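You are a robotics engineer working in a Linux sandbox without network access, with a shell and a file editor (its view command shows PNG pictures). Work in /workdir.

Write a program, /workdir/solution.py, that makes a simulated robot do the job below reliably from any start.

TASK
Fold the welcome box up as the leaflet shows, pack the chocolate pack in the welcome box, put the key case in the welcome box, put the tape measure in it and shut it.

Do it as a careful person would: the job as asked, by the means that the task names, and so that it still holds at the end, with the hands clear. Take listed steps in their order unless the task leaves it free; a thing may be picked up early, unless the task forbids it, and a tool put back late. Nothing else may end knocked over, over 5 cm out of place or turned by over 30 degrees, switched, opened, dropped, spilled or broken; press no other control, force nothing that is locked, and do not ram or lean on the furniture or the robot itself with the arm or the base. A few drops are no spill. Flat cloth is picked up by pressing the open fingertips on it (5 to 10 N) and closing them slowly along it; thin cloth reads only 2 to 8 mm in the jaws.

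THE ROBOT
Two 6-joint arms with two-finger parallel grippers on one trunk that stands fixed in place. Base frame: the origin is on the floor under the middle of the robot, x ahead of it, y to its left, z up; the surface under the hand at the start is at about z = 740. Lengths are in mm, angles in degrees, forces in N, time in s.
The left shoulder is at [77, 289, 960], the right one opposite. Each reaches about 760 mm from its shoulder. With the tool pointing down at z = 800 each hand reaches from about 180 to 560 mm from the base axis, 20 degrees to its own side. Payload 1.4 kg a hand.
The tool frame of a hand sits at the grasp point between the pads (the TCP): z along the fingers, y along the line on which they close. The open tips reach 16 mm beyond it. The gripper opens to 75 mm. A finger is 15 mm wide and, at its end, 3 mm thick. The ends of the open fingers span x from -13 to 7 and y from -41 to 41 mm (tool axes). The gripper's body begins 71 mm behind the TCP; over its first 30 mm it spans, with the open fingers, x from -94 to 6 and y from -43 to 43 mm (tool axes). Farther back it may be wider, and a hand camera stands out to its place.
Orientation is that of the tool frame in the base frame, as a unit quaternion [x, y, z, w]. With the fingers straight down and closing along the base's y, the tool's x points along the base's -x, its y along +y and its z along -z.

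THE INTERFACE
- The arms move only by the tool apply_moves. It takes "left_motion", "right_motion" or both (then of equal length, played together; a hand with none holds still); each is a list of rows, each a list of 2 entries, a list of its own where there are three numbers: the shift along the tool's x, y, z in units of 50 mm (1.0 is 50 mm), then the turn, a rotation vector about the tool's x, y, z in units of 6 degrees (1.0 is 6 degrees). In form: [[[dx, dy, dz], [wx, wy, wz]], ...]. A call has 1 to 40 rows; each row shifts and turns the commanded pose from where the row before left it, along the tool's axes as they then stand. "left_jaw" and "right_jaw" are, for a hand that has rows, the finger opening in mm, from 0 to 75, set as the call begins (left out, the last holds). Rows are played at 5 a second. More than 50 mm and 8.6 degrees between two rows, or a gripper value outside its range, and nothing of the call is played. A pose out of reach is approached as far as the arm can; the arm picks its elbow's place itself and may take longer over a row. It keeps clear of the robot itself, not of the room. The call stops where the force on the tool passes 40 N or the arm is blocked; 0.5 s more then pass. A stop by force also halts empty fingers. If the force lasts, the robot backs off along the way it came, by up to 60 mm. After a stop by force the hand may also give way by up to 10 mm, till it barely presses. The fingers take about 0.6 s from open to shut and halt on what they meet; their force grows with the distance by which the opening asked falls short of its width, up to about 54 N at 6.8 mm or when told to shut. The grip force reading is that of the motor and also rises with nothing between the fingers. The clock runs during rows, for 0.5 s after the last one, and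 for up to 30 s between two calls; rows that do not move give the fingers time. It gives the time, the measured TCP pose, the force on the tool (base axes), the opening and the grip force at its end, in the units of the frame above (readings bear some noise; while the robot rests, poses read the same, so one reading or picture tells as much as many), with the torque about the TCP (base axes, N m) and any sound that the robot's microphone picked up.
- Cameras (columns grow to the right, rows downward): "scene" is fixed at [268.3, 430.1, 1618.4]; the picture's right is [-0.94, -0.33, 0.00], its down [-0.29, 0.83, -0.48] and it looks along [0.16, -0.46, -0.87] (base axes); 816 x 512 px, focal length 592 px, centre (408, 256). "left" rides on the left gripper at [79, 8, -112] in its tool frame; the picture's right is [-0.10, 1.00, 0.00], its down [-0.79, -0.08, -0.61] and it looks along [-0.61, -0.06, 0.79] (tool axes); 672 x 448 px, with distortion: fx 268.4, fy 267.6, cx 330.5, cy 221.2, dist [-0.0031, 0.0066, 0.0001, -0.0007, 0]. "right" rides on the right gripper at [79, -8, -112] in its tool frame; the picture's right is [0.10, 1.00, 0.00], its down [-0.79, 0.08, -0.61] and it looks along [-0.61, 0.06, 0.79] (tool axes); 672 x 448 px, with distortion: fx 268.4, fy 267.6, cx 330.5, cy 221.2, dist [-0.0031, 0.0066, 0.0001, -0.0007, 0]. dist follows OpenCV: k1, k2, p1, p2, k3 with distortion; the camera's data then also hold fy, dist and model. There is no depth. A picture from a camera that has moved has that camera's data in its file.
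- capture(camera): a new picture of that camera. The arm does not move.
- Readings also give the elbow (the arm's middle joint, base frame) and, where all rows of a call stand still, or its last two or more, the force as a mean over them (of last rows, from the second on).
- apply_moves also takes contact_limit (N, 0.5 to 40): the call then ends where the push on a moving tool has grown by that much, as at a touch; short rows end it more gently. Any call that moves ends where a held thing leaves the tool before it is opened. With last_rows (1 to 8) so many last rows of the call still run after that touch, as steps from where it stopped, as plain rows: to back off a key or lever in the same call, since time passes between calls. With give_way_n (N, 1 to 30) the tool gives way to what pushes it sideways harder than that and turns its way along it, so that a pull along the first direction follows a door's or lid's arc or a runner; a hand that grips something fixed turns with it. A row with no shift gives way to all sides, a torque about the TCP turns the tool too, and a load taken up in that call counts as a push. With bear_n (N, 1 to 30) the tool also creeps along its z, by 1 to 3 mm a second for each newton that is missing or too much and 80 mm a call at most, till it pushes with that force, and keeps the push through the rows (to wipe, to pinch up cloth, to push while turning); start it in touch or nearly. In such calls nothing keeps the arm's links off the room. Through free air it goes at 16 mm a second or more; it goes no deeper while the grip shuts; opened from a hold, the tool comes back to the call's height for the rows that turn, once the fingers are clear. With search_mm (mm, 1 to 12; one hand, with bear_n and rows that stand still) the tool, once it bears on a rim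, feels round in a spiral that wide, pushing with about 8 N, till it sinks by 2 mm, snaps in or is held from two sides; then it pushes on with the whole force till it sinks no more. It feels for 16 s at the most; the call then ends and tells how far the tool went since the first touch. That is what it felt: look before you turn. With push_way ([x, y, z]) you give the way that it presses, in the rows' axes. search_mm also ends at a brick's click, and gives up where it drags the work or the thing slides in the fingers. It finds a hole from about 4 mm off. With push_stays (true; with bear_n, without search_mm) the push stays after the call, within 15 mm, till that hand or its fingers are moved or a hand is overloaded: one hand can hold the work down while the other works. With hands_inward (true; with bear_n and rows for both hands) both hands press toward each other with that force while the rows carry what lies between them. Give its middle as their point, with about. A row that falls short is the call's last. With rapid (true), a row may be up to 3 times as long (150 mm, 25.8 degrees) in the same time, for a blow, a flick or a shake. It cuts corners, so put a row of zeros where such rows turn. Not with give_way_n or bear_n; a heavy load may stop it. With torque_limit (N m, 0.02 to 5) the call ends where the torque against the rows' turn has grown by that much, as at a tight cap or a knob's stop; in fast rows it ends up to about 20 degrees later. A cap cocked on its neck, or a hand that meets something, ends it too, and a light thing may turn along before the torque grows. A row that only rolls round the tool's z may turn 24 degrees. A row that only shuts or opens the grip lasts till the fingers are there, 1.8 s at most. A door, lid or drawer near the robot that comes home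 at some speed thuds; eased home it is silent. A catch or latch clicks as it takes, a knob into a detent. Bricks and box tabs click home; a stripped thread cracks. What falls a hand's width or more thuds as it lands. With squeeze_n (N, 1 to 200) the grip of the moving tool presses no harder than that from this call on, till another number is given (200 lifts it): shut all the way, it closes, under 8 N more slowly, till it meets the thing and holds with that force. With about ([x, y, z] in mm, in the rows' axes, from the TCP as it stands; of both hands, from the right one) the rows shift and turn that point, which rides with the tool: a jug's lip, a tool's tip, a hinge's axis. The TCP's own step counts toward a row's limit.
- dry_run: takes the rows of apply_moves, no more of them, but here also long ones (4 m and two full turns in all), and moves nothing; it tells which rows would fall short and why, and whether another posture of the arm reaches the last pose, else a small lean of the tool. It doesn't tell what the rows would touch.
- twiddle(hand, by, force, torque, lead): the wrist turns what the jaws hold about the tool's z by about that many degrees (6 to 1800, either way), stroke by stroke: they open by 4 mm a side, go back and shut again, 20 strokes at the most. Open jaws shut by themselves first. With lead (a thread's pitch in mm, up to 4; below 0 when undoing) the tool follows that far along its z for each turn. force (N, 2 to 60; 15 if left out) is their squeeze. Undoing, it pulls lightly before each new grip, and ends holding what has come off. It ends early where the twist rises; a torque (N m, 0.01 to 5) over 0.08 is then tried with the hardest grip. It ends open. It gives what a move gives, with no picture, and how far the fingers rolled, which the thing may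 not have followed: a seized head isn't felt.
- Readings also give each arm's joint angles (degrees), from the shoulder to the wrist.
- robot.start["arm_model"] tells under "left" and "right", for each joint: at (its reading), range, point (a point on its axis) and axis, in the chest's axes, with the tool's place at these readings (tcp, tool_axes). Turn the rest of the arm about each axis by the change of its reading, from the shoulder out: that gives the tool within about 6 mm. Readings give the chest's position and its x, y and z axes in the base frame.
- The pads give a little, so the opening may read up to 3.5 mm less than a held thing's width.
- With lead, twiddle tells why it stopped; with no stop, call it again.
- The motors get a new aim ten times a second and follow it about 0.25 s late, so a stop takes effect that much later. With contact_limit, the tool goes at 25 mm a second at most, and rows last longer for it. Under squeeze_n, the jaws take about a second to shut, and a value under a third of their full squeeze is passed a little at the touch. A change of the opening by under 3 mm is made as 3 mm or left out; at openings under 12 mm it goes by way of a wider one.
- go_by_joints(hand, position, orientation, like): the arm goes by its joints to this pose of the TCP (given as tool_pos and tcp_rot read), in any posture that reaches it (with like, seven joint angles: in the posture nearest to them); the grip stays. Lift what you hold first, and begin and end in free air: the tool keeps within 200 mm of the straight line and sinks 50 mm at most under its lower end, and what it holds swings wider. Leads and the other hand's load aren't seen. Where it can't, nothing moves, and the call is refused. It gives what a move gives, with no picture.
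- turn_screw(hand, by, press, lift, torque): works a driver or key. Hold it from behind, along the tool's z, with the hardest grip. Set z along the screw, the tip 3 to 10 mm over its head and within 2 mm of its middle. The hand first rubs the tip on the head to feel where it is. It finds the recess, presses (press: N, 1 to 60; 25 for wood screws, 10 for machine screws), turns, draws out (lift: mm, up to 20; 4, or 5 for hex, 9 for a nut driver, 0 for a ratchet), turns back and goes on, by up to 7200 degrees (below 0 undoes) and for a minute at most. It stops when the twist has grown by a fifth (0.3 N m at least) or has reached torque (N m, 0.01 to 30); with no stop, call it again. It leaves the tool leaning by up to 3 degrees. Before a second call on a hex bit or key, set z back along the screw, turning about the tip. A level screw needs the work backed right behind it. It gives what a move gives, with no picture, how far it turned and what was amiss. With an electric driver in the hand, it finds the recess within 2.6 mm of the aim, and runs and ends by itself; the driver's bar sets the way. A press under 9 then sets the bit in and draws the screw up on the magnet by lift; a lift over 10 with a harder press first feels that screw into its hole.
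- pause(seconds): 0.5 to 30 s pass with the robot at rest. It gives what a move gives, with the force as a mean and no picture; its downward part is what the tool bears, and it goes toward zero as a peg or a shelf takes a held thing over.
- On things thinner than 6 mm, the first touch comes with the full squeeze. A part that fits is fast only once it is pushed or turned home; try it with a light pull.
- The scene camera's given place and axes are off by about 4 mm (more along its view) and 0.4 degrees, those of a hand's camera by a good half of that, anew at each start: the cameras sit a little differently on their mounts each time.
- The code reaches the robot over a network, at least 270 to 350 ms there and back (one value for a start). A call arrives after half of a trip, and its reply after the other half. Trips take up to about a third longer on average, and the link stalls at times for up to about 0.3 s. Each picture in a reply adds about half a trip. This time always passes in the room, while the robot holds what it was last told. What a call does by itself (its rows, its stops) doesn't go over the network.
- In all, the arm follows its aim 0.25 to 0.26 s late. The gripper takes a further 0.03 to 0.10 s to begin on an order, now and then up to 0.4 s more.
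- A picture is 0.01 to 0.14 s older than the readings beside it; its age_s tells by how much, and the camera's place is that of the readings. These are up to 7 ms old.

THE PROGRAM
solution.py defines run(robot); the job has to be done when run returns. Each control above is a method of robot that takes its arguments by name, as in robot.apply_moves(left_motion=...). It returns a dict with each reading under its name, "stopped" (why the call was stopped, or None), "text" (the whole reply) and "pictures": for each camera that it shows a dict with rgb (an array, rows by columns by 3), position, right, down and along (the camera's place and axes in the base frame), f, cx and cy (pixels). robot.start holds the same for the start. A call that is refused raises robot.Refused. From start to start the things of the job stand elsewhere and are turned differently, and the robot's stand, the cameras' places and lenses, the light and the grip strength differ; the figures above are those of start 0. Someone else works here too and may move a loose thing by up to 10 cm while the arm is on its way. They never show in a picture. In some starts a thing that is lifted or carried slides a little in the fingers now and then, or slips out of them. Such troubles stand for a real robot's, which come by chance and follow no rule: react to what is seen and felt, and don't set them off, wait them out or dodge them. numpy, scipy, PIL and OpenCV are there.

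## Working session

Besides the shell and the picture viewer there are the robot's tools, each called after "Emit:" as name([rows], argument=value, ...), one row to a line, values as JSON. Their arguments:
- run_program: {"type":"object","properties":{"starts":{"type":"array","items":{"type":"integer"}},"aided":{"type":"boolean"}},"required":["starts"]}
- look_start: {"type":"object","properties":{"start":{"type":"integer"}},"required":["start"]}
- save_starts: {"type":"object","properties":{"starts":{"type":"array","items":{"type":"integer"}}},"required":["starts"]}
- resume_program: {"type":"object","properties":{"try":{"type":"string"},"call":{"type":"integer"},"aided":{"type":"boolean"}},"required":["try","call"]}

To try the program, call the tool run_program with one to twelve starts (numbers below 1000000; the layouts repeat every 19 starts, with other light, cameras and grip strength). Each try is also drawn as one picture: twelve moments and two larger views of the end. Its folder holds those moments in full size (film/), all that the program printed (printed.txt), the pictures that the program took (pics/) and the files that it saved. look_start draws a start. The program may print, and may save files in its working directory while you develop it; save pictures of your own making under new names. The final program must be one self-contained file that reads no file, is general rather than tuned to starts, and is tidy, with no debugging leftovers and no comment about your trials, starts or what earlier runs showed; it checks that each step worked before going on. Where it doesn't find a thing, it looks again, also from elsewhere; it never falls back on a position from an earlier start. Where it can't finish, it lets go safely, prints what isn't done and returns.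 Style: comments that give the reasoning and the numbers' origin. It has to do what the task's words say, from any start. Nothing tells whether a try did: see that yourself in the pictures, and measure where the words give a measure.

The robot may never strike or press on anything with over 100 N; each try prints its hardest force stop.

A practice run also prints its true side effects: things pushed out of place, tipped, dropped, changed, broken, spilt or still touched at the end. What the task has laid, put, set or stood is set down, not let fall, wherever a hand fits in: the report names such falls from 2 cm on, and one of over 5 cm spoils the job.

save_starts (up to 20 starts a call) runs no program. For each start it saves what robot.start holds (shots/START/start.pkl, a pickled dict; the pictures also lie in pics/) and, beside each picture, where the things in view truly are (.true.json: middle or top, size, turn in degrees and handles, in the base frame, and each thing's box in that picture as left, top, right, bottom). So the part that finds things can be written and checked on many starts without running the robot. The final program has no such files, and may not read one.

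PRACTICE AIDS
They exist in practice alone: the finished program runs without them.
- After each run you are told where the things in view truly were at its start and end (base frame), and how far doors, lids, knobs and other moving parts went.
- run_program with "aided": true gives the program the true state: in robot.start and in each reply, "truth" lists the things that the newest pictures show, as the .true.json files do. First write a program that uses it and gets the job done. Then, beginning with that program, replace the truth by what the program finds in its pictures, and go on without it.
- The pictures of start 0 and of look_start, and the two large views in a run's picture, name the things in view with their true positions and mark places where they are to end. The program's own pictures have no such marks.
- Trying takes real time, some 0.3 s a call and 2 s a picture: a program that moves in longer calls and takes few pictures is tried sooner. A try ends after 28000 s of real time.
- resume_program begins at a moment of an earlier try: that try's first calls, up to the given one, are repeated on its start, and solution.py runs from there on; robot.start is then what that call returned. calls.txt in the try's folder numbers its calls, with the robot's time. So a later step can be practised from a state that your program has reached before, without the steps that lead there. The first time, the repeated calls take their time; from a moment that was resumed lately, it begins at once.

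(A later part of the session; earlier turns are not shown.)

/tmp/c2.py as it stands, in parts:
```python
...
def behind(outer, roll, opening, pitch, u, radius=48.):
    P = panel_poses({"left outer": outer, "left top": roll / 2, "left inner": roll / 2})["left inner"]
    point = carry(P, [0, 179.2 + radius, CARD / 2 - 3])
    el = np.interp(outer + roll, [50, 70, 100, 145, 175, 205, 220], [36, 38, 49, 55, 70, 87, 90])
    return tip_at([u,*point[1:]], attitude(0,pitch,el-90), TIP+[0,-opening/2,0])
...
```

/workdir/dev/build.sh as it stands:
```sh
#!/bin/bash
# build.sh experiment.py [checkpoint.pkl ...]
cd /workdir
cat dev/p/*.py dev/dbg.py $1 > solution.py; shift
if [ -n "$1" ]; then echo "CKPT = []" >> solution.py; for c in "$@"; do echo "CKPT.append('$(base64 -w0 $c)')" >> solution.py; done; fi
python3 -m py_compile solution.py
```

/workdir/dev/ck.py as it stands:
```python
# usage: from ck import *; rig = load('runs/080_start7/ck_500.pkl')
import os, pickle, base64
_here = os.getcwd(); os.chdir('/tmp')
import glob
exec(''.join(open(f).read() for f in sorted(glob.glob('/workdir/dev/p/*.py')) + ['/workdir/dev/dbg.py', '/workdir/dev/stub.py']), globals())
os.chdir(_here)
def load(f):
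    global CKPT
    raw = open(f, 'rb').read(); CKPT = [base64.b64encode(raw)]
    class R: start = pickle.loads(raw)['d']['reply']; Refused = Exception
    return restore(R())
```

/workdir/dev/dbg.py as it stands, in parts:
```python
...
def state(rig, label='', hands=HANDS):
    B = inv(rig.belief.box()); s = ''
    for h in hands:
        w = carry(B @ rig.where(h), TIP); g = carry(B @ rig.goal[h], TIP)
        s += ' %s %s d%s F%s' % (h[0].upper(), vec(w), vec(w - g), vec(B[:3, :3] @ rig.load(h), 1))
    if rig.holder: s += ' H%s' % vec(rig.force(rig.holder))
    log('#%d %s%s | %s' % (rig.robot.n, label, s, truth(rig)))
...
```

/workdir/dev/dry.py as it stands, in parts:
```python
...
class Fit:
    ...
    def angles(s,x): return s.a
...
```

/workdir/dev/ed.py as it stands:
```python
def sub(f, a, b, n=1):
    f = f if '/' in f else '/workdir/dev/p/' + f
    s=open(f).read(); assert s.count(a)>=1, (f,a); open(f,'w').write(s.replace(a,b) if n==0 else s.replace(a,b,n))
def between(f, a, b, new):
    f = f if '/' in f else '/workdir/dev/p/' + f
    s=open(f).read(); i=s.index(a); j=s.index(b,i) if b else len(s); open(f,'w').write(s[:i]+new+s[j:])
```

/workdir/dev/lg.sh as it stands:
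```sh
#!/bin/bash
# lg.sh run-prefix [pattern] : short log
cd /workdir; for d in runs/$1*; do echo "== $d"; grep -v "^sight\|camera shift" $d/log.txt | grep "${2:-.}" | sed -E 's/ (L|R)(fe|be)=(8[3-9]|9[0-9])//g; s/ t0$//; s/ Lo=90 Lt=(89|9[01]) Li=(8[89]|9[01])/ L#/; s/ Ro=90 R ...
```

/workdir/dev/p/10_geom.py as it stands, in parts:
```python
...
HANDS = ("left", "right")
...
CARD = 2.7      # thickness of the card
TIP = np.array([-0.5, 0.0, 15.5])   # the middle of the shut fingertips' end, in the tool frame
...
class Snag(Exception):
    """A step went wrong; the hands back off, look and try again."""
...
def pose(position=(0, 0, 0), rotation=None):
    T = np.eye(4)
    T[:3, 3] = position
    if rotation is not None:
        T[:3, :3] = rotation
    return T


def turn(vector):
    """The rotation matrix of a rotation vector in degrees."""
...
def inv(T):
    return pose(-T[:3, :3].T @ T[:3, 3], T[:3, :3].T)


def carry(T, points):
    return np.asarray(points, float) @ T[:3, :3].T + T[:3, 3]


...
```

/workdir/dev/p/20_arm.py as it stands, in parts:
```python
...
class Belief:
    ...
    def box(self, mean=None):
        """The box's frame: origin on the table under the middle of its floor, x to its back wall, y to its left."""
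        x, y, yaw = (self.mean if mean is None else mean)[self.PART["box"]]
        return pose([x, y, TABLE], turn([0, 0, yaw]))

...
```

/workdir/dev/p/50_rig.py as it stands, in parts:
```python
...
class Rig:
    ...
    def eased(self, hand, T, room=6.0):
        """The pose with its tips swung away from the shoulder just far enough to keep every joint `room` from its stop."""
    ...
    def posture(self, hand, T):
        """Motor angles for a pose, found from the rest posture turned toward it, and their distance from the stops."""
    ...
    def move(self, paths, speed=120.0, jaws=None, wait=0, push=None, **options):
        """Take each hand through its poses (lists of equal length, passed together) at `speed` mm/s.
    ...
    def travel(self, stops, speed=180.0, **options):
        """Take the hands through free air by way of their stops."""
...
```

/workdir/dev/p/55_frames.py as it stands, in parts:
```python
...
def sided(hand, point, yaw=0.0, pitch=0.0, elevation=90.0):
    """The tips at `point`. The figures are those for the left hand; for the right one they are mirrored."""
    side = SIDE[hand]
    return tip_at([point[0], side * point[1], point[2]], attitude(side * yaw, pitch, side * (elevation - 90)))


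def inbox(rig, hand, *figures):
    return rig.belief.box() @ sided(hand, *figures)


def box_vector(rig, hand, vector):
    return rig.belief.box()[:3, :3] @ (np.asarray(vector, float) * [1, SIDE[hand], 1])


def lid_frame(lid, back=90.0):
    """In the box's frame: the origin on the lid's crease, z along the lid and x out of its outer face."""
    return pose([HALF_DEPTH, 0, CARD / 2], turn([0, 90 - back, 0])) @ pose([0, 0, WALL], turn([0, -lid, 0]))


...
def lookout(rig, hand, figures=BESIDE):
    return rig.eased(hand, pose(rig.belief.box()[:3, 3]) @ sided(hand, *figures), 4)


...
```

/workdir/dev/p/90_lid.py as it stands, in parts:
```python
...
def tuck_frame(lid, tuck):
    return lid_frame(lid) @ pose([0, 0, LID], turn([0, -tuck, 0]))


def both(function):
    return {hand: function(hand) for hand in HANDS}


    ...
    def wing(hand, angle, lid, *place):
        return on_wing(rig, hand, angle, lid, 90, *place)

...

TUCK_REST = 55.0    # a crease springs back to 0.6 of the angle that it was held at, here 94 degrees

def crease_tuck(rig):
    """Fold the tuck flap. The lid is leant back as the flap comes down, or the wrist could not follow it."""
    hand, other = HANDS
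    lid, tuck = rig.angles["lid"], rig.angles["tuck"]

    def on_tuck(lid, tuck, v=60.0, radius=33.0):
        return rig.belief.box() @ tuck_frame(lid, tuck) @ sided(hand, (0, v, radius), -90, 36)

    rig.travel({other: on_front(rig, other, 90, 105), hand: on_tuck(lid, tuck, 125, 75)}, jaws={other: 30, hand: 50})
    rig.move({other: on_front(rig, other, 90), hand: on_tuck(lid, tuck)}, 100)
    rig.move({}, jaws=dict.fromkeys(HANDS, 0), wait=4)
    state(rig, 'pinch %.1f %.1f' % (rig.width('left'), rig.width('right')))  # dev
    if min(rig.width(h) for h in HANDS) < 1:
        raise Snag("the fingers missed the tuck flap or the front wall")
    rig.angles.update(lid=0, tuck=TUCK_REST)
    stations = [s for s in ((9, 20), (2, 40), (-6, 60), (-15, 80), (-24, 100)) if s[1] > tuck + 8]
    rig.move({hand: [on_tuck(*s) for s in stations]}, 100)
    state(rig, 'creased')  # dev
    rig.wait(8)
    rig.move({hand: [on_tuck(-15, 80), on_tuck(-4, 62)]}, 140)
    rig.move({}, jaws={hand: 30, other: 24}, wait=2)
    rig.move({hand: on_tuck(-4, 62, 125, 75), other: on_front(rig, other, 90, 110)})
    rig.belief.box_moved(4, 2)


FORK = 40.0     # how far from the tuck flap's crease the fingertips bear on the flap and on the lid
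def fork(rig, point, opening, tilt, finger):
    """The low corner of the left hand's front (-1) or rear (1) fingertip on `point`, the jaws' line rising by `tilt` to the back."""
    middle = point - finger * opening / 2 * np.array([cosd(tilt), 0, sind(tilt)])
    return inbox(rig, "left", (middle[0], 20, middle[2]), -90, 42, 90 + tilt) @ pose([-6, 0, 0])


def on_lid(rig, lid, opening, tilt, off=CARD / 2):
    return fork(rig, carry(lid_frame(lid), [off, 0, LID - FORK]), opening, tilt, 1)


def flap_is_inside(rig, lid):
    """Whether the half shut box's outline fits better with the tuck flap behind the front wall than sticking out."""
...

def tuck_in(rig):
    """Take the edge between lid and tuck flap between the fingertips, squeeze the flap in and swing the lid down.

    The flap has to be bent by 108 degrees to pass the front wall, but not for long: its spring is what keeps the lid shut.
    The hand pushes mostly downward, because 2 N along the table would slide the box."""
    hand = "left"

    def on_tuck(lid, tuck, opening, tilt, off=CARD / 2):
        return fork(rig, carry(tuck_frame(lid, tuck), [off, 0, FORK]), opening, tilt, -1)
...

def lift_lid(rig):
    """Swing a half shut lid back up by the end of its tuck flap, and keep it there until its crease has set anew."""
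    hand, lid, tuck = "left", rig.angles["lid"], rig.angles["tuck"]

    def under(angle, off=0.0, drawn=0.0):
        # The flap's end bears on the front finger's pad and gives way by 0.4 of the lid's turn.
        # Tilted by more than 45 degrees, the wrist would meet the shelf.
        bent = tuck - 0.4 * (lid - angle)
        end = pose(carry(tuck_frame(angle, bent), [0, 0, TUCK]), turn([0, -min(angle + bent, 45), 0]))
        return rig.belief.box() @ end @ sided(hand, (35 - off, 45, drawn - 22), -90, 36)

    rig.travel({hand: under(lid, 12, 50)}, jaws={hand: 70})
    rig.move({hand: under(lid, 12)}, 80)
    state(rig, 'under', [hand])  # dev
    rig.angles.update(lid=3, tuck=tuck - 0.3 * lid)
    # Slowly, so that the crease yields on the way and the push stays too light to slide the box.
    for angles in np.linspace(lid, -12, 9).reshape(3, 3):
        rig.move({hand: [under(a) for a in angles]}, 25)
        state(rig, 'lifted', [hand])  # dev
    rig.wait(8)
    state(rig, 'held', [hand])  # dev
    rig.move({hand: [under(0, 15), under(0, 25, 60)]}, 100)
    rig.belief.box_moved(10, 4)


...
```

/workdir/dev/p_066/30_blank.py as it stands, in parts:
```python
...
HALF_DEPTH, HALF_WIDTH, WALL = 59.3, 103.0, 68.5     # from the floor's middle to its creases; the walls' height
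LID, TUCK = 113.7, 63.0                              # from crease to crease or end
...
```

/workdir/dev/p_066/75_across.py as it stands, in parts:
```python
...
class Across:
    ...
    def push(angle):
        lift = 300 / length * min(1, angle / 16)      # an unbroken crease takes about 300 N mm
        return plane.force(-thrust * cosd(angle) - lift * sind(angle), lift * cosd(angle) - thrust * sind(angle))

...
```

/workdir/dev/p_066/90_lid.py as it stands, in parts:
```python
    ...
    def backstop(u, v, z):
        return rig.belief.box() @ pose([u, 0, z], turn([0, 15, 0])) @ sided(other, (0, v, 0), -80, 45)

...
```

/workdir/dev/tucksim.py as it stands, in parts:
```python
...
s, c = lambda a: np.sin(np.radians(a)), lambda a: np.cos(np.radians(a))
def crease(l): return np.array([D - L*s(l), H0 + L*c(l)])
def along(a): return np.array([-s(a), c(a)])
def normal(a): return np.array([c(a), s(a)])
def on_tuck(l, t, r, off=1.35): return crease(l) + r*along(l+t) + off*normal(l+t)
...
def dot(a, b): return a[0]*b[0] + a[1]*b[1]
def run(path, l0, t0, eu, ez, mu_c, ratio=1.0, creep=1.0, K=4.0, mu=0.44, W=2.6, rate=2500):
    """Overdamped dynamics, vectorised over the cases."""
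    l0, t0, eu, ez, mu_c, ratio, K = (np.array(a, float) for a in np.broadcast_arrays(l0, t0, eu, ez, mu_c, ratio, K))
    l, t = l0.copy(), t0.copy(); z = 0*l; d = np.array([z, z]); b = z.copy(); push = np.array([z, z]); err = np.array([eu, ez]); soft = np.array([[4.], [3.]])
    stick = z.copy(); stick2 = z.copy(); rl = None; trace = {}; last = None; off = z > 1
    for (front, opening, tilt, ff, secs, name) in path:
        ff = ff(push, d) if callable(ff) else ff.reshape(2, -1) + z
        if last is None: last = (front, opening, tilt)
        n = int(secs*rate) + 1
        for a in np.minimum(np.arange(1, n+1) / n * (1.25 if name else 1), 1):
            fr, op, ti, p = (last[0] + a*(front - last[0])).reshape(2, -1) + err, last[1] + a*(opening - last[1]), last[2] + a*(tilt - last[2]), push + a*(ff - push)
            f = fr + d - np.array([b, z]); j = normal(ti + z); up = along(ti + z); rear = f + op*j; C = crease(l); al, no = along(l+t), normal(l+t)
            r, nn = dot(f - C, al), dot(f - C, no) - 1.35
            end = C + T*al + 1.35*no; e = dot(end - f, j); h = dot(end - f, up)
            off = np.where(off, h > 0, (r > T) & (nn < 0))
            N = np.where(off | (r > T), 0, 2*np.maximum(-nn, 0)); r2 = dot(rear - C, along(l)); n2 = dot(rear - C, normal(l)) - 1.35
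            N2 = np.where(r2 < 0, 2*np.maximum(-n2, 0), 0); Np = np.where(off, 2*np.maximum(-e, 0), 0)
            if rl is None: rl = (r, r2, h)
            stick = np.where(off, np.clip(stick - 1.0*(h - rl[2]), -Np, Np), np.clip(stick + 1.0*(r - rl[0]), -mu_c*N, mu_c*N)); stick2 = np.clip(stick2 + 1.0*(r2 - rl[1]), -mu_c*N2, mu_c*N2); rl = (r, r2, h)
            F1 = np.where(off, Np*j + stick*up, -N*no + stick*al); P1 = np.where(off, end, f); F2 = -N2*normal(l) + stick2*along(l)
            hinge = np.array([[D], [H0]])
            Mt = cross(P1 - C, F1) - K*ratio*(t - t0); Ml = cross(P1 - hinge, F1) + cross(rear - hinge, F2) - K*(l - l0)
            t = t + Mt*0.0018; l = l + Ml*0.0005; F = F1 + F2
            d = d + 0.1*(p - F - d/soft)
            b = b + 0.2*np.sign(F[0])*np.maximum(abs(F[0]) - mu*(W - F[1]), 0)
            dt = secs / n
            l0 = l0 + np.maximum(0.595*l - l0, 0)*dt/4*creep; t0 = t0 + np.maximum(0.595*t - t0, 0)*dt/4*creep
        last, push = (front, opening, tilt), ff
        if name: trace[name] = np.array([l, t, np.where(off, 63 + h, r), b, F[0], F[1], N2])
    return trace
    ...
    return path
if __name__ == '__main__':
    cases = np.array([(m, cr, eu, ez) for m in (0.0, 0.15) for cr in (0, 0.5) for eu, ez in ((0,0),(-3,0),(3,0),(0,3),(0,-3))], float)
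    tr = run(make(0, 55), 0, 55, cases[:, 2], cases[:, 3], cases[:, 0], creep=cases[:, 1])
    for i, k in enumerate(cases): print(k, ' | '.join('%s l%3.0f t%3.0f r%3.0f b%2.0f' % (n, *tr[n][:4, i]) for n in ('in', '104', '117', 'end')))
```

```bash
cd /workdir && grep -n "FINGER_OUTLINE =" -B2 -A4 dev/p/40_vision.py; cat > /tmp/r.py <<'E'
import sys; sys.path.insert(0,'/workdir/dev')
from ck import *
rig = load('runs/080_start7/ck_478.pkl')
for x in (395, 425, 455):
  rig.belief.mean[-3:] = [x, 0, 0]
  for pitch in (50, 58, 64):
    s=''
    for v in (10, 30, 50):
      for yaw in (-90, -100, -110):
        for el in (90,):
            T = rig.belief.box() @ sided('right', (62, v, 45), yaw, pitch, el) @ pose([0,-41,0])
            q, room = rig.posture('right', T)
            s += ' %5.1f' % room
      s += ' |'
    print(x, pitch, s, np.round(q), np.round(carry(inv(rig.belief.box())@T, [[0,41,15],[0,-41,15]])).tolist())
E
python3 /tmp/r.py
```

```text
7-                "right": small([79.6, -7.7, -111.9, -30.55, -27.76, 81.08])}
8-# Straight stretches of an open finger's outline as its own camera sees it (tool frame; mean fit over 38 pictures).
9:FINGER_OUTLINE = [((5.2, 40.5, 15.8), (5.2, 45.4, -10.6)), ((5.2, 45.2, -10.6), (5.2, 60.6, -47.2)),
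10-                  ((-9.2, 37.5, 11.8), (-32.1, 37.5, -22.2)), ((5.2, 38.0, 15.1), (5.2, 40.0, 15.1))]
11-
12-
13-class Picture:
395 50   43.5  35.2  16.8 |  42.6  37.0  19.5 |  41.8  38.4  21.5 | [ 19.  62.  57.  58.  41. -91.] [[62.0, -51.0, 45.0], [139.0, -23.0, 45.0]]
395 58   35.8  32.1  16.2 |  34.7  31.6  17.7 |  33.8  31.2  18.6 | [ 17.  66.  55.  62.  33. -96.] [[62.0, -51.0, 45.0], [139.0, -23.0, 45.0]]
395 64   30.1  26.0  14.3 |  28.9  25.4  14.6 |  27.8  25.0  14.5 | [  15.   70.   51.   67.   27. -101.] [[62.0, -51.0, 45.0], [139.0, -23.0, 45.0]]
425 50   37.1  19.9 -13.7 |  38.8  22.1  -6.2 |  40.2  23.7  -2.0 | [ 18.  74.  34.  71.  41. -92.] [[62.0, -51.0, 45.0], [139.0, -23.0, 45.0]]
425 58   35.3  23.5 -99.0 |  34.3  24.6 -13.2 |  33.4  25.1 -10.1 | [ 16.  80.  26.  78.  33. -97.] [[62.0, -51.0, 45.0], [139.0, -23.0, 45.0]]
425 64   29.5  25.6 -99.0 |  28.4  25.2 -99.0 |  27.4  24.9 -99.0 | [  15.   87.   15.   86.   28. -102.] [[62.0, -51.0, 45.0], [139.0, -23.0, 45.0]]
455 50   22.4  -4.9 -99.0 |  24.5  -0.6 -99.0 |  26.1   2.3 -99.0 | [ 17.  85.  12.  82.  41. -93.] [[62.0, -51.0, 45.0], [139.0, -23.0, 45.0]]
455 58   29.2   1.5 -99.0 |  30.4   3.2 -99.0 |  31.0   4.0 -99.0 | [ 15.  83.  21.  81.  33. -99.] [[62.0, -51.0, 45.0], [139.0, -23.0, 45.0]]
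455 64   29.0   4.6 -99.0 |  28.0   4.7 -99.0 |  27.1   3.8 -99.0 | [  14.   82.   26.   81.   28. -104.] [[62.0, -51.0, 45.0], [139.0, -23.0, 45.0]]
```

```bash
cd /workdir && python3 - <<'E'
import json,glob
xs=[]
for d in sorted(glob.glob('shots/*')):
    f=glob.glob(d+'/pics/*scene.true.json') or glob.glob(d+'/*scene.true.json')
    if not f: continue
    t=json.load(open(f[0]))
    t=t if isinstance(t,list) else t.get('things',t)
    for o in t:
        if o['name']=='welcome box': xs.append((d[6:], round(o['centre'][0])))
print(xs)
E
cat > /tmp/r.py <<'E'
import sys; sys.path.insert(0,'/workdir/dev')
from ck import *
rig = load('runs/080_start7/ck_478.pkl')
for x in (405, 425, 445):
  rig.belief.mean[-3:] = [x, 0, 0]
  for pitch in (50, 58, 64):
    s=''
    for v in (30, 45, 60):
      for lean in (15, 20, 25):
            T = rig.belief.box() @ sided('right', (64, v, 40), -90, pitch) @ pose(TIP, turn([-lean,0,0])) @ pose(-TIP)
            q, room = rig.posture('right', T)
            s += ' %5.1f' % room
      s += ' |'
    print(x, pitch, s, np.round(q), np.round(carry(inv(rig.belief.box())@T, [[6,43,-71],[6,-43,-71],[79,-8,-112]])).tolist())
E
python3 /tmp/r.py
```

```text
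[('0', 377), ('1', 394), ('10', 389), ('11', 361), ('12', 400), ('13', 375), ('14', 383), ('15', 391), ('16', 460), ('17', 402), ('18', 370), ('2', 370), ('3', 471), ('4', 330), ('5', 352), ('6', 368), ('7', 355), ('8', 350), ('9', 336)]
405 50   31.5  17.2  -5.2 |  32.4  18.6  -2.1 |  33.2  19.6   0.3 | [ 17.  75.  36.  85.  39. -94.] [[62.0, -138.0, 97.0], [140.0, -110.0, 74.0], [125.0, -197.0, 51.0]]
405 58   29.5  19.8  -2.4 |  29.6  20.2  -0.9 |  29.8  19.0   0.2 | [  15.   77.   36.   88.   33. -102.] [[62.0, -145.0, 86.0], [140.0, -115.0, 66.0], [125.0, -197.0, 32.0]]
405 64   23.8  19.8  -4.7 |  24.0  19.0  -4.1 |  24.2  15.5  -5.5 | [  13.   81.   32.   93.   28. -110.] [[62.0, -150.0, 76.0], [140.0, -117.0, 61.0], [125.0, -196.0, 18.0]]
425 50   20.8   1.3 -99.0 |  21.9   3.4 -99.0 |  22.8   5.0 -99.0 | [ 16.  82.  23.  92.  39. -95.] [[62.0, -138.0, 97.0], [140.0, -110.0, 74.0], [125.0, -197.0, 51.0]]
425 58   24.3   4.9 -99.0 |  24.5   5.5 -99.0 |  24.5   5.9 -99.0 | [  14.   80.   31.   91.   33. -103.] [[62.0, -145.0, 86.0], [140.0, -115.0, 66.0], [125.0, -197.0, 32.0]]
425 64   23.9   4.6 -99.0 |  24.0   4.2 -99.0 |  24.2   3.7 -99.0 | [  13.   97.   -0.  111.   29. -111.] [[62.0, -150.0, 76.0], [140.0, -117.0, 61.0], [125.0, -196.0, 18.0]]
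445 50    6.8 -99.0 -99.0 |   8.4 -99.0 -99.0 |   9.5 -99.0 -99.0 | [ 16.  85.  17.  96.  40. -95.] [[62.0, -138.0, 97.0], [140.0, -110.0, 74.0], [125.0, -197.0, 51.0]]
445 58   11.2 -99.0 -99.0 |  11.5 -99.0 -99.0 |  11.6 -99.0 -99.0 | [  14.   83.   25.   94.   33. -104.] [[62.0, -145.0, 86.0], [140.0, -115.0, 66.0], [125.0, -197.0, 32.0]]
445 64   12.5 -99.0 -99.0 |  11.9 -99.0 -99.0 |  10.9 -99.0 -99.0 | [  12.   82.   31.   95.   29. -111.] [[62.0, -150.0, 76.0], [140.0, -117.0, 61.0], [125.0, -196.0, 18.0]]
```

```bash
cd /workdir && python3 - <<'E'
s=open('dev/tucksim.py').read()
s=s.replace("mu=0.44, W=2.6, rate=2500):","mu=0.44, W=2.6, rate=2500, gain=0.0, base=0.0, gap=1e3):")
s=s.replace("            b = b + 0.2*np.sign(F[0])*np.maximum(abs(F[0]) - mu*(W - F[1]), 0)\n",
"""            B = np.maximum((b - gap)/4 + base + gain*np.maximum(p[0], 0), 0); hold = np.sqrt(np.maximum((mu*(W - F[1]))**2 - ((5*F[0] + 55*B)/119)**2, 0))
            b = b + 0.2*np.sign(F[0] - B)*np.maximum(abs(F[0] - B) - hold, 0)
""")
open('dev/tucksim.py','w').write(s)
E
cat > dev/tuckopt4.py <<'E'
import sys; sys.path.insert(0, '/workdir/dev')
from tucksim import *
L0, T0 = float(sys.argv[1]), float(sys.argv[2])
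TS = np.r_[np.linspace(T0, 95, 5), 107, 117, 117, 117]
def firm(least):
    def f(push, d): p = push - d/np.array([[4], [3]]); return np.array([np.clip(p[0], 0, 4), np.clip(p[1], -10, -least)])
    return f
def make2(P, l0, t0):
    z = 0*P[0]; lids = [l0, *(P[:4] + l0), P[4], P[5], (P[5] + 58)/2, z + 58]; r1 = [P[6]]*5 + [(P[6] + P[7])/2] + [P[7]]*3; path = []
    for i, (l, t, r) in enumerate(zip(lids, TS, r1)):
        f = on_tuck(l, t + z, r); N1 = 4*(t - T0)/r; ff = -N1*normal(l + t)
        if i < 5: op, ti = np.minimum(P[9], 74), np.maximum(P[10] + (P[11] - P[10])*i/4, -12)
        else:
            d = crease(l) - P[8]*along(l) + 1.35*normal(l) - f; op, ti = np.hypot(*d), np.degrees(np.arctan2(d[1], d[0]))
            ff = ff - np.maximum(0, (4*(l - L0 - 10) - N1*(r + L*c(t)))/(L - P[8]))*normal(l)
        if i == 0: path.append((f + 20*normal(l + t), op, ti, np.zeros(2), 0, ''))
        path.append((f, op, ti, firm(3) if i > 6 and FIRM else ff, 0.4 if i < 5 else 1.3, ['', '', 'a', '', 'in', 'b', 'sq', 'mid', 'end'][i]))
    return path
FIRM = int(sys.argv[3])
rs = np.random.RandomState(0)
def draw(): return np.array([(m, cr, eu, ez, L0 + rs.uniform(-4, 4), T0 + rs.uniform(-3, 3), rs.uniform(3.5, 5.5), rs.uniform(0.8, 1.1), rs.uniform(0.35, 0.5), rs.uniform(-3, 3)) for m, cr in ((0, 0.3), (0, 0.9), (0.2, 0.6)) for (eu, ez) in ((-4,0),(4,0),(0,4),(0,-4),(-3,-3),(3,3),(3,-3),(-3,3))], float)
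def evaluate(Ps, cases, rate=1500):
    n = len(cases); P = np.repeat(np.array(Ps, float), n, 0).T; k = np.tile(cases, (len(Ps), 1)).T
    tr = run(make2(P, k[4], k[5]), k[4], k[5], k[2], k[3], k[0], ratio=k[7], creep=k[1], K=k[6], rate=rate, mu=k[8], gain=P[12], base=P[13], gap=k[9])
    l, t, r, b = tr['end'][:4]
    cost = np.clip(112 - t, 0, 30) + np.clip(t - 124, 0, 30) + 0.2*np.minimum(abs(b), 20) + 0.5*np.clip(abs(l - 58) - 5, 0, 30) + 1.0*np.clip(r - 53, 0, 14)
    return cost.reshape(-1, n), tr
if __name__ == '__main__':
    mean = np.array([15, 25, 35, 42, 42, 42, 50, 48, 36, 68, 5, 3., 0.7, 0.3]); sd = np.array([3, 3, 3, 3, 4, 4, 3, 3, 6, 5, 6, 5., 0.25, 0.4])
    for g in range(20):
        Ps = mean + sd*rs.randn(48, len(mean)); Ps[0] = mean
        cost, tr = evaluate(Ps, draw()); sc = cost.mean(1); best = np.argsort(sc)[:10]
        if g % 4 == 0: print(g, round(sc[0], 1), round(sc[best[0]], 1), flush=True)
        mean, sd = Ps[best].mean(0), 0.8*sd + 0.2*Ps[best].std(0)
    cases = np.vstack([draw() for _ in range(6)]); cost, tr = evaluate([mean], cases, 3000)
    for i in np.argsort(-cost[0])[[0, 1, 2, 5, 20, 70]]: print(np.round(cases[i], 1).tolist(), ' | '.join('l%3.0f t%3.0f r%3.0f b%2.0f' % tuple(tr[n][:4, i]) for n in ('in', 'sq', 'end')))
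    print(cost.mean(), cost.max(), (tr['end'][1] < 106).mean(), np.round(mean, 1).tolist())
    for f, op, ti, ff, *_ in make2(mean[:, None], np.array([L0]), T0)[4:8]: print(np.round(f.ravel()), np.round(op), np.round(ti), np.round(ff.ravel(), 1))
E
(timeout 550 python3 dev/tuckopt4.py 0 55 0 > /tmp/o4a.txt 2>&1 &); timeout 550 python3 dev/tuckopt4.py 0 55 1 > /tmp/o4b.txt 2>&1; sleep 10; cat /tmp/o4a.txt /tmp/o4b.txt
```

```text
0 1.3 1.3
4 0.9 0.9
8 1.1 1.1
12 1.4 1.2
16 1.7 1.6
[0.0, 0.9, 3.0, -3.0, -0.8, 52.3, 3.8, 1.1, 0.5, 2.9] l 55 t 79 r 28 b 0 | l 70 t 30 r-32 b 0 | l 92 t 31 r-28 b 0
[0.0, 0.9, 3.0, 3.0, -2.9, 52.8, 4.3, 1.1, 0.5, -2.3] l 49 t 79 r 30 b-0 | l 65 t 31 r-32 b-4 | l 87 t 29 r-31 b-4
[0.0, 0.9, 0.0, 4.0, -3.1, 52.2, 4.7, 1.1, 0.4, -0.3] l 47 t 78 r 34 b 0 | l 65 t 34 r-27 b-2 | l 86 t 33 r-26 b-2
[0.0, 0.9, 4.0, 0.0, 0.7, 57.6, 3.5, 0.8, 0.4, 0.9] l 39 t104 r 56 b 0 | l 33 t127 r 54 b 0 | l 53 t130 r 57 b-1
[0.2, 0.6, -4.0, 0.0, 1.0, 52.5, 4.8, 1.0, 0.4, -1.7] l 45 t 87 r 51 b 0 | l 39 t108 r 46 b 0 | l 59 t109 r 46 b 1
[0.2, 0.6, 3.0, -3.0, -2.1, 52.7, 3.8, 1.1, 0.5, 2.0] l 46 t 91 r 43 b 0 | l 38 t115 r 47 b 0 | l 60 t116 r 48 b 0
2.1159058613018114 44.48832353053275 0.0625 [10.8, 22.5, 36.4, 43.1, 49.4, 37.6, 52.3, 46.9, 24.7, 66.2, 8.7, 6.6, 0.8, 0.1]
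[-54. 135.] [66.] [7.] [ 1.2 -2. ]
[-54. 115.] [66.] [7.] [ 2.3 -2. ]
[-48.  99.] [50.] [36.] [ 3.2 -2.4]
[-31. 118.] [44.] [32.] [ 3.6 -3.2]
0 0.9 0.9
4 0.9 0.7
8 0.9 0.7
12 1.0 0.9
16 1.2 1.0
[0.0, 0.9, 3.0, -3.0, -0.8, 52.3, 3.8, 1.1, 0.5, 2.9] l 53 t 78 r 26 b 0 | l 74 t 31 r-31 b-0 | l 93 t 39 r-17 b-0
[0.0, 0.9, 3.0, 3.0, -2.9, 52.8, 4.3, 1.1, 0.5, -2.3] l 48 t 76 r 27 b-0 | l 68 t 29 r-34 b-7 | l 89 t 35 r-23 b-7
[0.0, 0.9, -4.0, 0.0, 1.8, 55.7, 5.4, 1.1, 0.5, -1.5] l 44 t 87 r 52 b 0 | l 43 t102 r 45 b 0 | l 62 t103 r 46 b 1
[0.0, 0.3, -4.0, 0.0, 1.0, 56.7, 5.2, 1.1, 0.4, -1.5] l 42 t 89 r 54 b 0 | l 41 t105 r 47 b 0 | l 60 t108 r 48 b-1
[0.0, 0.3, -4.0, 0.0, 3.7, 57.5, 4.7, 0.9, 0.5, -1.8] l 44 t 92 r 52 b 0 | l 40 t112 r 49 b 0 | l 60 t109 r 48 b 0
[0.2, 0.6, 0.0, 4.0, -1.4, 54.9, 4.2, 1.0, 0.4, -1.5] l 36 t 93 r 55 b-0 | l 34 t118 r 53 b-3 | l 55 t117 r 52 b-3
1.706137778074926 44.872259109746174 0.027777777777777776 [9.2, 22.2, 38.4, 40.3, 54.5, 39.5, 53.6, 49.2, 29.3, 66.3, 0.1, 8.1, 1.1, -0.0]
[-57. 131.] [66.] [6.] [ 1.2 -1.9]
[-53. 119.] [66.] [8.] [ 2.1 -2.1]
[-51.  88.] [53.] [37.] [ 3.1 -2.3]
[-34. 113.] [47.] [29.] [ 3.4 -3. ]
```

```bash
cd /workdir && python3 - <<'E'
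s=open('dev/tuckopt4.py').read()
s=s.replace("cost = np.clip(112 - t, 0, 30) + np.clip(t - 124, 0, 30) + 0.2*np.minimum(abs(b), 20) + 0.5*np.clip(abs(l - 58) - 5, 0, 30) + 1.0*np.clip(r - 53, 0, 14)",
 "cost = 0.5*np.clip(111 - t, 0, 10) + 40*(t < 104) + 0.3*np.clip(t - 126, 0, 30) + 0.1*np.minimum(abs(b), 20) + 0.3*np.clip(abs(l - 58) - 5, 0, 30) + 0.7*np.clip(r - 54, 0, 14) + 0.1*np.clip(40 - tr['in'][2], 0, 30)")
s=s.replace("0.4 if i < 5 else 1.3","(0.25 if i < 4 else 1.0) if i < 5 else 1.2").replace("((0, 0.3), (0, 0.9), (0.2, 0.6))","((0, 0.4), (0, 1.0), (0.1, 1.0))")
s=s.replace("mean = np.array([15, 25, 35, 42, 42, 42, 50, 48, 36, 68, 5, 3., 0.7, 0.3])","mean = np.array([15, 25, 34, 40, 38 + L0/2, 34 + L0/2, 52, 48, 36, 66, 5, 5., 0.8, 0.1])")
s=s.replace("sd = np.array([3, 3, 3, 3, 4, 4, 3, 3, 6, 5, 6, 5., 0.25, 0.4])","sd = np.array([2, 2, 2, 2, 3, 3, 3, 2, 5, 5, 4, 4., 0.2, 0.2])").replace("evaluate(Ps, draw())","evaluate(Ps, np.vstack([draw(), draw()]))")
open('dev/tuckopt4.py','w').write(s)
E
(timeout 560 python3 dev/tuckopt4.py 0 55 1 > /tmp/o4a.txt 2>&1 &); timeout 560 python3 dev/tuckopt4.py -12 60 1 > /tmp/o4b.txt 2>&1; sleep 10; cat /tmp/o4a.txt /tmp/o4b.txt
```

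```text
0 6.0 3.6
4 3.5 1.3
8 2.4 2.2
12 1.4 0.3
16 2.5 2.4
[0.0, 1.0, 3.0, 3.0, 0.6, 53.2, 4.0, 1.1, 0.4, -1.2] l 54 t 81 r 30 b 0 | l 69 t 32 r-31 b-3 | l 90 t 39 r-19 b-3
[0.1, 1.0, -4.0, 0.0, 2.0, 53.1, 5.5, 1.1, 0.4, -2.4] l 49 t 85 r 49 b 0 | l 42 t102 r 46 b 0 | l 62 t102 r 47 b 2
[0.1, 1.0, -3.0, 3.0, 3.4, 53.4, 5.2, 1.0, 0.4, 1.8] l 48 t 87 r 49 b 0 | l 40 t104 r 47 b 1 | l 60 t104 r 48 b 4
[0.0, 1.0, -4.0, 0.0, -2.2, 57.1, 5.0, 1.1, 0.4, -2.6] l 43 t 90 r 52 b-0 | l 41 t106 r 47 b 0 | l 61 t107 r 48 b 0
[0.1, 1.0, -4.0, 0.0, -2.6, 52.3, 5.1, 0.8, 0.4, 1.7] l 42 t 92 r 53 b 0 | l 39 t111 r 50 b 0 | l 60 t110 r 50 b 0
[0.0, 0.4, 3.0, -3.0, 2.2, 55.9, 4.6, 0.8, 0.4, 0.1] l 45 t102 r 53 b 0 | l 35 t123 r 56 b 0 | l 59 t118 r 53 b 0
0.8843203971739326 54.39575955582591 0.020833333333333332 [13.6, 22.9, 37.1, 46.1, 46.1, 37.9, 49.3, 50.3, 30.3, 62.5, 3.0, 11.9, 0.9, -0.1]
[-52. 135.] [62.] [10.] [ 1.3 -2.1]
[-55. 111.] [62.] [12.] [ 2.5 -2. ]
[-46. 105.] [52.] [27.] [ 3.1 -2.5]
[-33. 115.] [48.] [27.] [ 3.3 -3. ]
0 28.6 0.3
4 0.2 0.2
8 0.2 0.2
12 0.2 0.1
16 1.3 0.2
[0.1, 1.0, -4.0, 0.0, -10.0, 58.1, 5.5, 1.1, 0.4, -2.4] l 36 t 87 r 45 b-0 | l 35 t101 r 45 b 0 | l 62 t105 r 47 b 1
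[0.1, 1.0, -3.0, 3.0, -8.6, 58.4, 5.2, 1.0, 0.4, 1.8] l 36 t 88 r 45 b 0 | l 33 t103 r 45 b 0 | l 59 t107 r 48 b 3
[0.0, 0.4, -4.0, 0.0, -10.1, 59.8, 5.4, 1.0, 0.4, -0.3] l 35 t 89 r 45 b-0 | l 32 t106 r 48 b 0 | l 60 t108 r 49 b 0
[0.0, 0.4, -4.0, 0.0, -14.5, 59.3, 4.6, 1.0, 0.5, -2.4] l 30 t 92 r 47 b-0 | l 31 t110 r 49 b-0 | l 60 t108 r 49 b-0
[0.0, 1.0, -4.0, 0.0, -12.4, 58.2, 3.5, 1.0, 0.4, 2.0] l 33 t 93 r 46 b 0 | l 32 t113 r 50 b 0 | l 61 t110 r 49 b 0
[0.0, 0.4, 3.0, 3.0, -13.8, 59.4, 4.2, 0.8, 0.5, -0.9] l 25 t 99 r 49 b-0 | l 25 t119 r 53 b-0 | l 55 t117 r 53 b-0
0.19451251144208578 3.217561325093738 0.006944444444444444 [17.2, 23.2, 39.3, 45.5, 36.8, 29.6, 44.0, 50.3, 26.1, 52.8, 2.4, 5.7, 1.0, 0.1]
[-34. 155.] [53.] [5.] [ 1.  -2.2]
[-39. 138.] [53.] [6.] [ 2.  -2.5]
[-38. 124.] [49.] [21.] [ 2.3 -3. ]
[-26. 127.] [47.] [24.] [ 2.5 -3.2]
```

```bash
cd /workdir && cat > /tmp/ev.py <<'E'
import sys; sys.path.insert(0,'/workdir/dev')
import tuckopt4 as o, numpy as np, itertools
L0,T0=o.L0,o.T0
Ps=[];names=[]
for g,r,op,(a,b) in itertools.product((1.1,1.25),(46,50),(56,64),((0,-6),(-4,-4),(0,0))):
    d=g*(95-T0); Ps.append([d/4,d/2,3*d/4,d,L0+d+a,L0+d+b,r,49,30,op,3,9,1.0,0]); names.append((g,r,op,a,b))
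cases=np.vstack([o.draw() for _ in range(8)]); cost,tr=o.evaluate(Ps,cases,2000)
t=tr['end'][1].reshape(len(Ps),-1); r=tr['end'][2].reshape(len(Ps),-1)
for n,cs,tt,rr in zip(names,cost,t,r): print(n,'%.2f'%cs.mean(),(tt<104).sum(),(tt<80).sum(),(rr>58).sum())
E
(python3 /tmp/ev.py 0 55 1 > /tmp/a1.txt &); python3 /tmp/ev.py -14 59 1 > /tmp/a2.txt; sleep 3; paste /tmp/a1.txt /tmp/a2.txt
```

```text
(1.1, 46, 56, 0, -6) 3.98 13 12 0	(1.1, 46, 56, 0, -6) 2.55 8 8 0
(1.1, 46, 56, -4, -4) 5.88 20 19 0	(1.1, 46, 56, -4, -4) 3.89 13 13 0
(1.1, 46, 56, 0, 0) 4.22 14 12 0	(1.1, 46, 56, 0, 0) 2.54 8 8 0
(1.1, 46, 64, 0, -6) 3.72 12 11 0	(1.1, 46, 64, 0, -6) 11.46 30 30 44
(1.1, 46, 64, -4, -4) 5.87 20 19 0	(1.1, 46, 64, -4, -4) 12.65 35 32 43
(1.1, 46, 64, 0, 0) 3.95 13 11 0	(1.1, 46, 64, 0, 0) 11.43 30 29 44
(1.1, 50, 56, 0, -6) 2.13 7 5 0	(1.1, 50, 56, 0, -6) 1.45 4 4 1
(1.1, 50, 56, -4, -4) 3.22 11 9 0	(1.1, 50, 56, -4, -4) 2.79 9 9 1
(1.1, 50, 56, 0, 0) 2.38 8 5 0	(1.1, 50, 56, 0, 0) 1.17 3 3 1
(1.1, 50, 64, 0, -6) 1.40 4 4 0	(1.1, 50, 64, 0, -6) 7.27 18 17 32
(1.1, 50, 64, -4, -4) 2.48 8 8 0	(1.1, 50, 64, -4, -4) 8.59 23 21 32
(1.1, 50, 64, 0, 0) 1.42 4 4 0	(1.1, 50, 64, 0, 0) 6.98 17 16 32
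(1.25, 46, 56, 0, -6) 2.23 8 0 0	(1.25, 46, 56, 0, -6) 0.31 0 0 0
(1.25, 46, 56, -4, -4) 2.27 8 1 0	(1.25, 46, 56, -4, -4) 0.56 1 1 0
(1.25, 46, 56, 0, 0) 2.26 8 0 0	(1.25, 46, 56, 0, 0) 0.29 0 0 0
(1.25, 46, 64, 0, -6) 0.80 2 0 0	(1.25, 46, 64, 0, -6) 7.02 14 14 45
(1.25, 46, 64, -4, -4) 0.84 2 1 0	(1.25, 46, 64, -4, -4) 7.27 15 15 45
(1.25, 46, 64, 0, 0) 1.46 5 0 0	(1.25, 46, 64, 0, 0) 7.00 14 14 45
(1.25, 50, 56, 0, -6) 2.34 8 0 0	(1.25, 50, 56, 0, -6) 0.73 0 0 8
(1.25, 50, 56, -4, -4) 2.38 8 1 0	(1.25, 50, 56, -4, -4) 0.73 0 0 8
(1.25, 50, 56, 0, 0) 2.37 8 0 0	(1.25, 50, 56, 0, 0) 0.71 0 0 8
(1.25, 50, 64, 0, -6) 0.98 3 0 0	(1.25, 50, 64, 0, -6) 4.69 11 8 23
(1.25, 50, 64, -4, -4) 1.23 4 1 0	(1.25, 50, 64, -4, -4) 4.67 11 7 23
(1.25, 50, 64, 0, 0) 1.42 5 0 0	(1.25, 50, 64, 0, 0) 4.66 11 8 23
```

```bash
cd /workdir && cp -r dev/p dev/p_082 && python3 - <<'E'
import sys; sys.path.insert(0,'dev')
from ed import *
between('90_lid.py', 'def tuck_in(rig):', 'def lift_lid', '''def backstop(rig):
    """The right hand's shut fingertips behind the back wall. The hand leans away from the box as far as the arm reaches,
    because the fingers thicken by 18 degrees; its body stays beside the right wing."""
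    for lean in range(20, 0, -2):
        T = inbox(rig, "right", (HALF_DEPTH + 4.5, 55, 52), -90, 62) @ pose(TIP, turn([-lean, 0, 0])) @ pose(-TIP)
        if rig.posture("right", T)[1] > 7:
            break
    return T


def tuck_in(rig):
    """Take the edge between lid and tuck flap between the fingertips, squeeze the flap in and swing the lid down.

    The flap has to be bent by 108 degrees to pass the front wall, but not for long: its spring is what keeps the lid shut.
    The 3 N that this takes would slide the box, so the other hand pushes back from behind."""
    hand, other = HANDS
    radius, stop = 48.0, backstop(rig)

    def on_tuck(lid, tuck, opening, tilt, off=CARD / 2):
        return fork(rig, carry(tuck_frame(lid, tuck), [off, 0, radius]), opening, tilt, -1)

    def squeezed(lid, tuck):
        """The pose with a fingertip on either panel, and the opening for it less what the pads give."""
        back, _, up = carry(lid_frame(lid), [CARD / 2, 0, LID - FORK]) - carry(tuck_frame(lid, tuck), [CARD / 2, 0, radius])
        opening = np.hypot(back, up) - 2
        return on_tuck(lid, tuck, opening, np.degrees(np.arctan2(up, back))), opening

    def braced(push):
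        return {hand: box_vector(rig, hand, push), other: box_vector(rig, other, (-max(push[0], 0), 0, 0))}

    def firmer(most_back=4.0):
        back, _, up = rig.firmer(hand) @ rig.belief.box()[:3, :3]
        return braced((np.clip(back, 0, most_back), 0, np.clip(up, -10, -3)))

    # At first only the front fingertip pushes. It slides freely, so it has to follow the angles at which the two creases'
    # springs balance its push; each has about 4 N mm a degree. It hurries, before the lid's crease yields.
    lid, tuck = rig.angles["lid"], max(rig.angles["tuck"], TUCK_REST)
    tucks, tilts = np.linspace(tuck, 95, 5), np.linspace(3, 9, 5)
    lids = np.minimum(lid + 1.25 * (tucks - tuck), 50)
    pushes = [braced(-4 * (t - tuck) / radius * tuck_frame(a, t)[:3, 0]) for a, t in zip(lids, tucks)]
    rig.travel({hand: [rig.eased(hand, on_tuck(lid, tuck, 58, 3, 30) @ pose([0, 0, -70])), on_tuck(lid, tuck, 58, 3, 20)],
                other: [rig.eased(other, stop @ pose([0, 0, -d])) for d in (110, 40)]}, jaws={hand: 58, other: 0})
    rig.angles.update(lid=30, tuck=66)      # what they spring back to if this fails
    rig.move({hand: [on_tuck(a, t, 58, tilt) for a, t, tilt in zip(lids, tucks, tilts)],
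              other: [stop @ pose([0, 0, -d]) for d in (35, 15, 0, 0, 0)]}, 150, push=both(lambda h: [p[h] for p in pushes]))
    state(rig, 'in')  # dev
    for lid, tuck in ((lids[-1], 107), (lids[-1] - 3, 117), (lids[-1] / 2 + 30, 117), (60, 117), (65, 117)):
        T, opening = squeezed(lid, tuck)
        rig.move({hand: T}, 120, jaws={hand: opening}, push=firmer())
        state(rig, '%d %d' % (lid, tuck))  # dev
    # The flap's end is now 15 mm below the front wall's top.
    for lid, opening, tilt in ((68, 54, 25), (70, 70, 8)):
        rig.move({hand: on_lid(rig, lid, opening, tilt)}, 100, jaws={hand: opening}, push=firmer(0))
        state(rig, 'open')  # dev
    rig.travel({other: [rig.eased(other, stop @ pose([0, 0, -80])), lookout(rig, other)]}, jaws={other: 75})
    if not flap_is_inside(rig, 70):
        raise Snag("the tuck flap stayed outside")


''')
sub('90_lid.py', "(middle[0], 20, middle[2])", "(middle[0], 5, middle[2])")
sub('90_lid.py', "TUCK_REST = 55.0    # a crease springs back to 0.6 of the angle that it was held at, here 94 degrees", "TUCK_REST = 59.0    # a crease springs back to 0.6 of the angle that it was held at, here 100 degrees")
sub('90_lid.py', "rig.angles.update(lid=0, tuck=TUCK_REST)", "rig.angles.update(lid=-12, tuck=TUCK_REST)")
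sub('90_lid.py', "(-15, 80), (-24, 100)) if", "(-15, 80), (-24, 96), (-38, 107)) if")
sub('90_lid.py', "[on_tuck(-15, 80), on_tuck(-4, 62)]", "[on_tuck(-26, 86), on_tuck(-15, 66)]")
sub('90_lid.py', "on_tuck(-4, 62, 125, 75)", "on_tuck(-15, 66, 125, 75)")
E
dev/build.sh dev/stub.py runs/080_start7/ck_467.pkl runs/080_start7/ck_478.pkl; ls runs/080_start7/*.pkl | grep ck_ | tr '\n' ' '
```

```text
runs/080_start7/ck_040.pkl runs/080_start7/ck_064.pkl runs/080_start7/ck_081.pkl runs/080_start7/ck_098.pkl runs/080_start7/ck_109.pkl runs/080_start7/ck_154.pkl runs/080_start7/ck_176.pkl runs/080_start7/ck_185.pkl runs/080_start7/ck_194.pkl runs/080_start7/ck_213.pkl runs/080_start7/ck_236.pkl runs/080_start7/ck_248.pkl runs/080_start7/ck_303.pkl runs/080_start7/ck_315.pkl runs/080_start7/ck_380.pkl runs/080_start7/ck_399.pkl runs/080_start7/ck_417.pkl runs/080_start7/ck_436.pkl runs/080_start7/ck_453.pkl runs/080_start7/ck_467.pkl runs/080_start7/ck_478.pkl runs/080_start7/ck_500.pkl runs/080_start7/ck_522.pkl runs/080_start7/ck_544.pkl 
```

Emit:
resume_program(try="080_start7", call=467, aided=true)

```text
start 7: the program ran to its end; ended at 1088 s after 41 calls; force stops 1, the hardest at 40 N; side effects: none; picture: runs/083_start7/film.png
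truly, at the start (base frame, mm): welcome box middle [355.0, -33.0, 741.0], turned -95.0 degrees; chocolate pack middle [352.0, -375.0, 748.0], turned -70.0 degrees; welcome box inside top [359.0, -33.0, 743.0], turned -95.0 degrees; key case middle [415.0, 371.0, 748.0], turned -99.0 degrees; tape measure middle [477.0, 241.0, 748.0], turned -164.0 degrees; welcome box right outer wall middle [342.0, -170.0, 741.0], turned to -0.0 degrees (shut 90.0, open 0.0); welcome box right front ear middle [251.0, -150.0, 741.0], turned to -0.0 degrees (shut 90.0, open 0.0); welcome box right wall top middle [338.0, -208.0, 741.0], turned to 0.0 degrees (shut 90.0, open 0.0); welcome box right inner wall middle [335.0, -245.0, 741.0], turned to 0.0 degrees (shut 90.0, open 0.0); welcome box front wall middle [262.0, -24.0, 741.0], turned to 0.0 degrees (shut 90.0, open 0.0); welcome box right back ear middle [435.0, -167.0, 741.0], turned to 0.0 degrees (shut 90.0, open 0.0); welcome box left front ear middle [275.0, 101.0, 741.0], turned to -0.0 degrees (shut 90.0, open 0.0); welcome box back wall middle [448.0, -42.0, 741.0], turned to -0.0 degrees (shut 90.0, open 0.0); welcome box left inner wall middle [374.0, 179.0, 741.0], turned to 0.0 degrees (shut 90.0, open 0.0); welcome box left wall top middle [371.0, 142.0, 741.0], turned to 0.0 degrees (shut 90.0, open 0.0); welcome box left outer wall middle [367.0, 104.0, 741.0], turned to -0.0 degrees (shut 90.0, open 0.0)
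truly, at the end (base frame, mm): welcome box middle [426.0, -1.0, 741.0], turned -91.0 degrees; chocolate pack middle [428.0, 9.0, 751.0], turned 89.0 degrees; welcome box inside top [430.0, -1.0, 743.0], turned -91.0 degrees; key case middle [427.0, -1.0, 767.0], turned 89.0 degrees; tape measure middle [428.0, 0.0, 783.0], turned -4.0 degrees; welcome box right lid wing middle [465.0, -92.0, 870.0], turned to 94.8 degrees (shut 90.0, open 0.0); welcome box left lid wing middle [468.0, 88.0, 870.0], turned to 95.0 degrees (shut 90.0, open 0.0); welcome box left wall top middle [428.0, 99.0, 810.0], turned to 90.4 degrees (shut 90.0, open 0.0); welcome box right wall top middle [424.0, -101.0, 811.0], turned to 90.3 degrees (shut 90.0, open 0.0); welcome box right front ear middle [391.0, -101.0, 775.0], turned to 89.5 degrees (shut 90.0, open 0.0); welcome box left outer wall middle [428.0, 102.0, 776.0], turned to 89.6 degrees (shut 90.0, open 0.0); welcome box right outer wall middle [424.0, -105.0, 776.0], turned to 89.6 degrees (shut 90.0, open 0.0); welcome box left inner wall middle [428.0, 95.0, 776.0], turned to 89.0 degrees (shut 90.0, open 0.0); welcome box right inner wall middle [424.0, -98.0, 777.0], turned to 89.1 degrees (shut 90.0, open 0.0); welcome box tuck flap middle [473.0, -2.0, 944.0], turned to 57.5 degrees (shut 90.0, open 0.0); welcome box left back ear middle [461.0, 98.0, 775.0], turned to 89.5 degrees (shut 90.0, open 0.0)
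truly, parts that move: welcome box right outer wall turns from 90 (shut) to 0 (open) degrees: -0 at the start, -0 to 90.4 on the way, 89.6 at the end; welcome box right front ear turns from 90 (shut) to 0 (open) degrees: -0 at the start, -20.9 to 151.8 on the way, 89.5 at the end; welcome box right wall top turns from 90 (shut) to 0 (open) degrees: 0 at the start, -0.2 to 99.6 on the way, 90.3 at the end; welcome box right inner wall turns from 90 (shut) to 0 (open) degrees: 0 at the start, -8.3 to 99.5 on the way, 89.1 at the end; welcome box front wall turns from 90 (shut) to 0 (open) degrees: 0 at the start, 0 to 144 on the way, 89.7 at the end; welcome box right back ear turns from 90 (shut) to 0 (open) degrees: 0 at the start, -14.9 to 138.4 on the way, 89.5 at the end; welcome box left front ear turns from 90 (shut) to 0 (open) degrees: -0 at the start, -20.9 to 150 on the way, 89.5 at the end; welcome box back wall turns from 90 (shut) to 0 (open) degrees: -0 at the start, -0 to 142.1 on the way, 88.9 at the end
shutting the lid: the right hand cannot reach [ 504. -172.  859.] (joints [   2.   66.   43.   94.   34. -112.]); looking again
shutting the lid: the right hand cannot reach [ 504. -171.  859.] (joints [   2.   66.   43.   94.   34. -112.]); looking again
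shutting the lid: the right hand cannot reach [ 504. -171.  859.] (joints [   2.   66.   43.   94.   34. -112.]); looking again
shutting the lid: the right hand cannot reach [ 505. -171.  859.] (joints [   2.   66.   41.   95.   34. -112.]); looking again
gave up shutting the lid
```

```bash
cd /workdir && dev/lg.sh 083 "" 170 | head -16; grep -n "limits" dev/p/*.py | head -3; python3 - <<'E'
import sys; sys.path.insert(0,'/workdir/dev')
from ck import *
rig = load('runs/080_start7/ck_478.pkl'); print(rig.arms['right'].limits)
E
```

```text
== runs/083_start7
>> folding the tuck flap
#470 pinch 2.2 2.6 L (51,62,213) d(-1,2,-3) F(-0.5,0.2,0.8) R (-60,-51,48) d(-1,1,-3) F(-0.5,-1.5,1.8) | F=90 B=91 lid=2 Lw=95 R# Rw=95 box 422,2 y0
#471 creased L (99,58,179) d(0,-2,7) F(2.7,-1.1,-1.0) R (-57,-52,48) d(2,0,-3) F(-0.6,-0.1,-0.2) | F=90 B=85 lid=-23 tuck=98 Lt=90 Lw=95 R# box 426,-1 y-1
#478 seen 2v q0.95 err (0.4,-1.3,0.2)  | tuck=58 L# Lw=95 R# Rw=95 box 426,-1 y-1
>> shutting the lid
SNAG the right hand cannot reach [ 504. -172.  859.] (joints [   2.   66.   43.   94.   34. -112.])
#486 seen 4v q0.93 err (0.2,-0.3,0.2)  | lid=-4 tuck=58 L# Lw=95 Ro=90 Rt=90 Rw=95 box 426,-1 y-1
>> shutting the lid
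SNAG the right hand cannot reach [ 504. -171.  859.] (joints [   2.   66.   43.   94.   34. -112.])
#495 seen 4v q0.92 err (0.4,-0.3,0.2)  | lid=-4 tuck=58 Lo=90 Lt=90 Lw=95 R# Rw=95 box 426,-1 y-1
>> shutting the lid
SNAG the right hand cannot reach [ 504. -171.  859.] (joints [   2.   66.   43.   94.   34. -112.])
#501 seen 2v q0.92 err (1.3,-0.6,0.3)  | L# Lw=95 R# Rw=95 box 426,-1 y-1
>> shutting the lid
SNAG the right hand cannot reach [ 505. -171.  859.] (joints [   2.   66.   41.   95.   34. -112.])
dev/p/20_arm.py:20:        self.limits = np.array(model["range"], float)[JOINTS]
dev/p/20_arm.py:21:        self.limits[2, 0] = 36      # nearer to full stretch than 33 degrees at the elbow, the arm shakes and falls short
dev/p/20_arm.py:43:                return q, min((q - self.limits[:, 0]).min(), (self.limits[:, 1] - q).min())
[[-148.  173.]
 [ -88.  118.]
 [  36.  175.]
 [ -88.   88.]
 [   2.  178.]
 [-118.  118.]]
```

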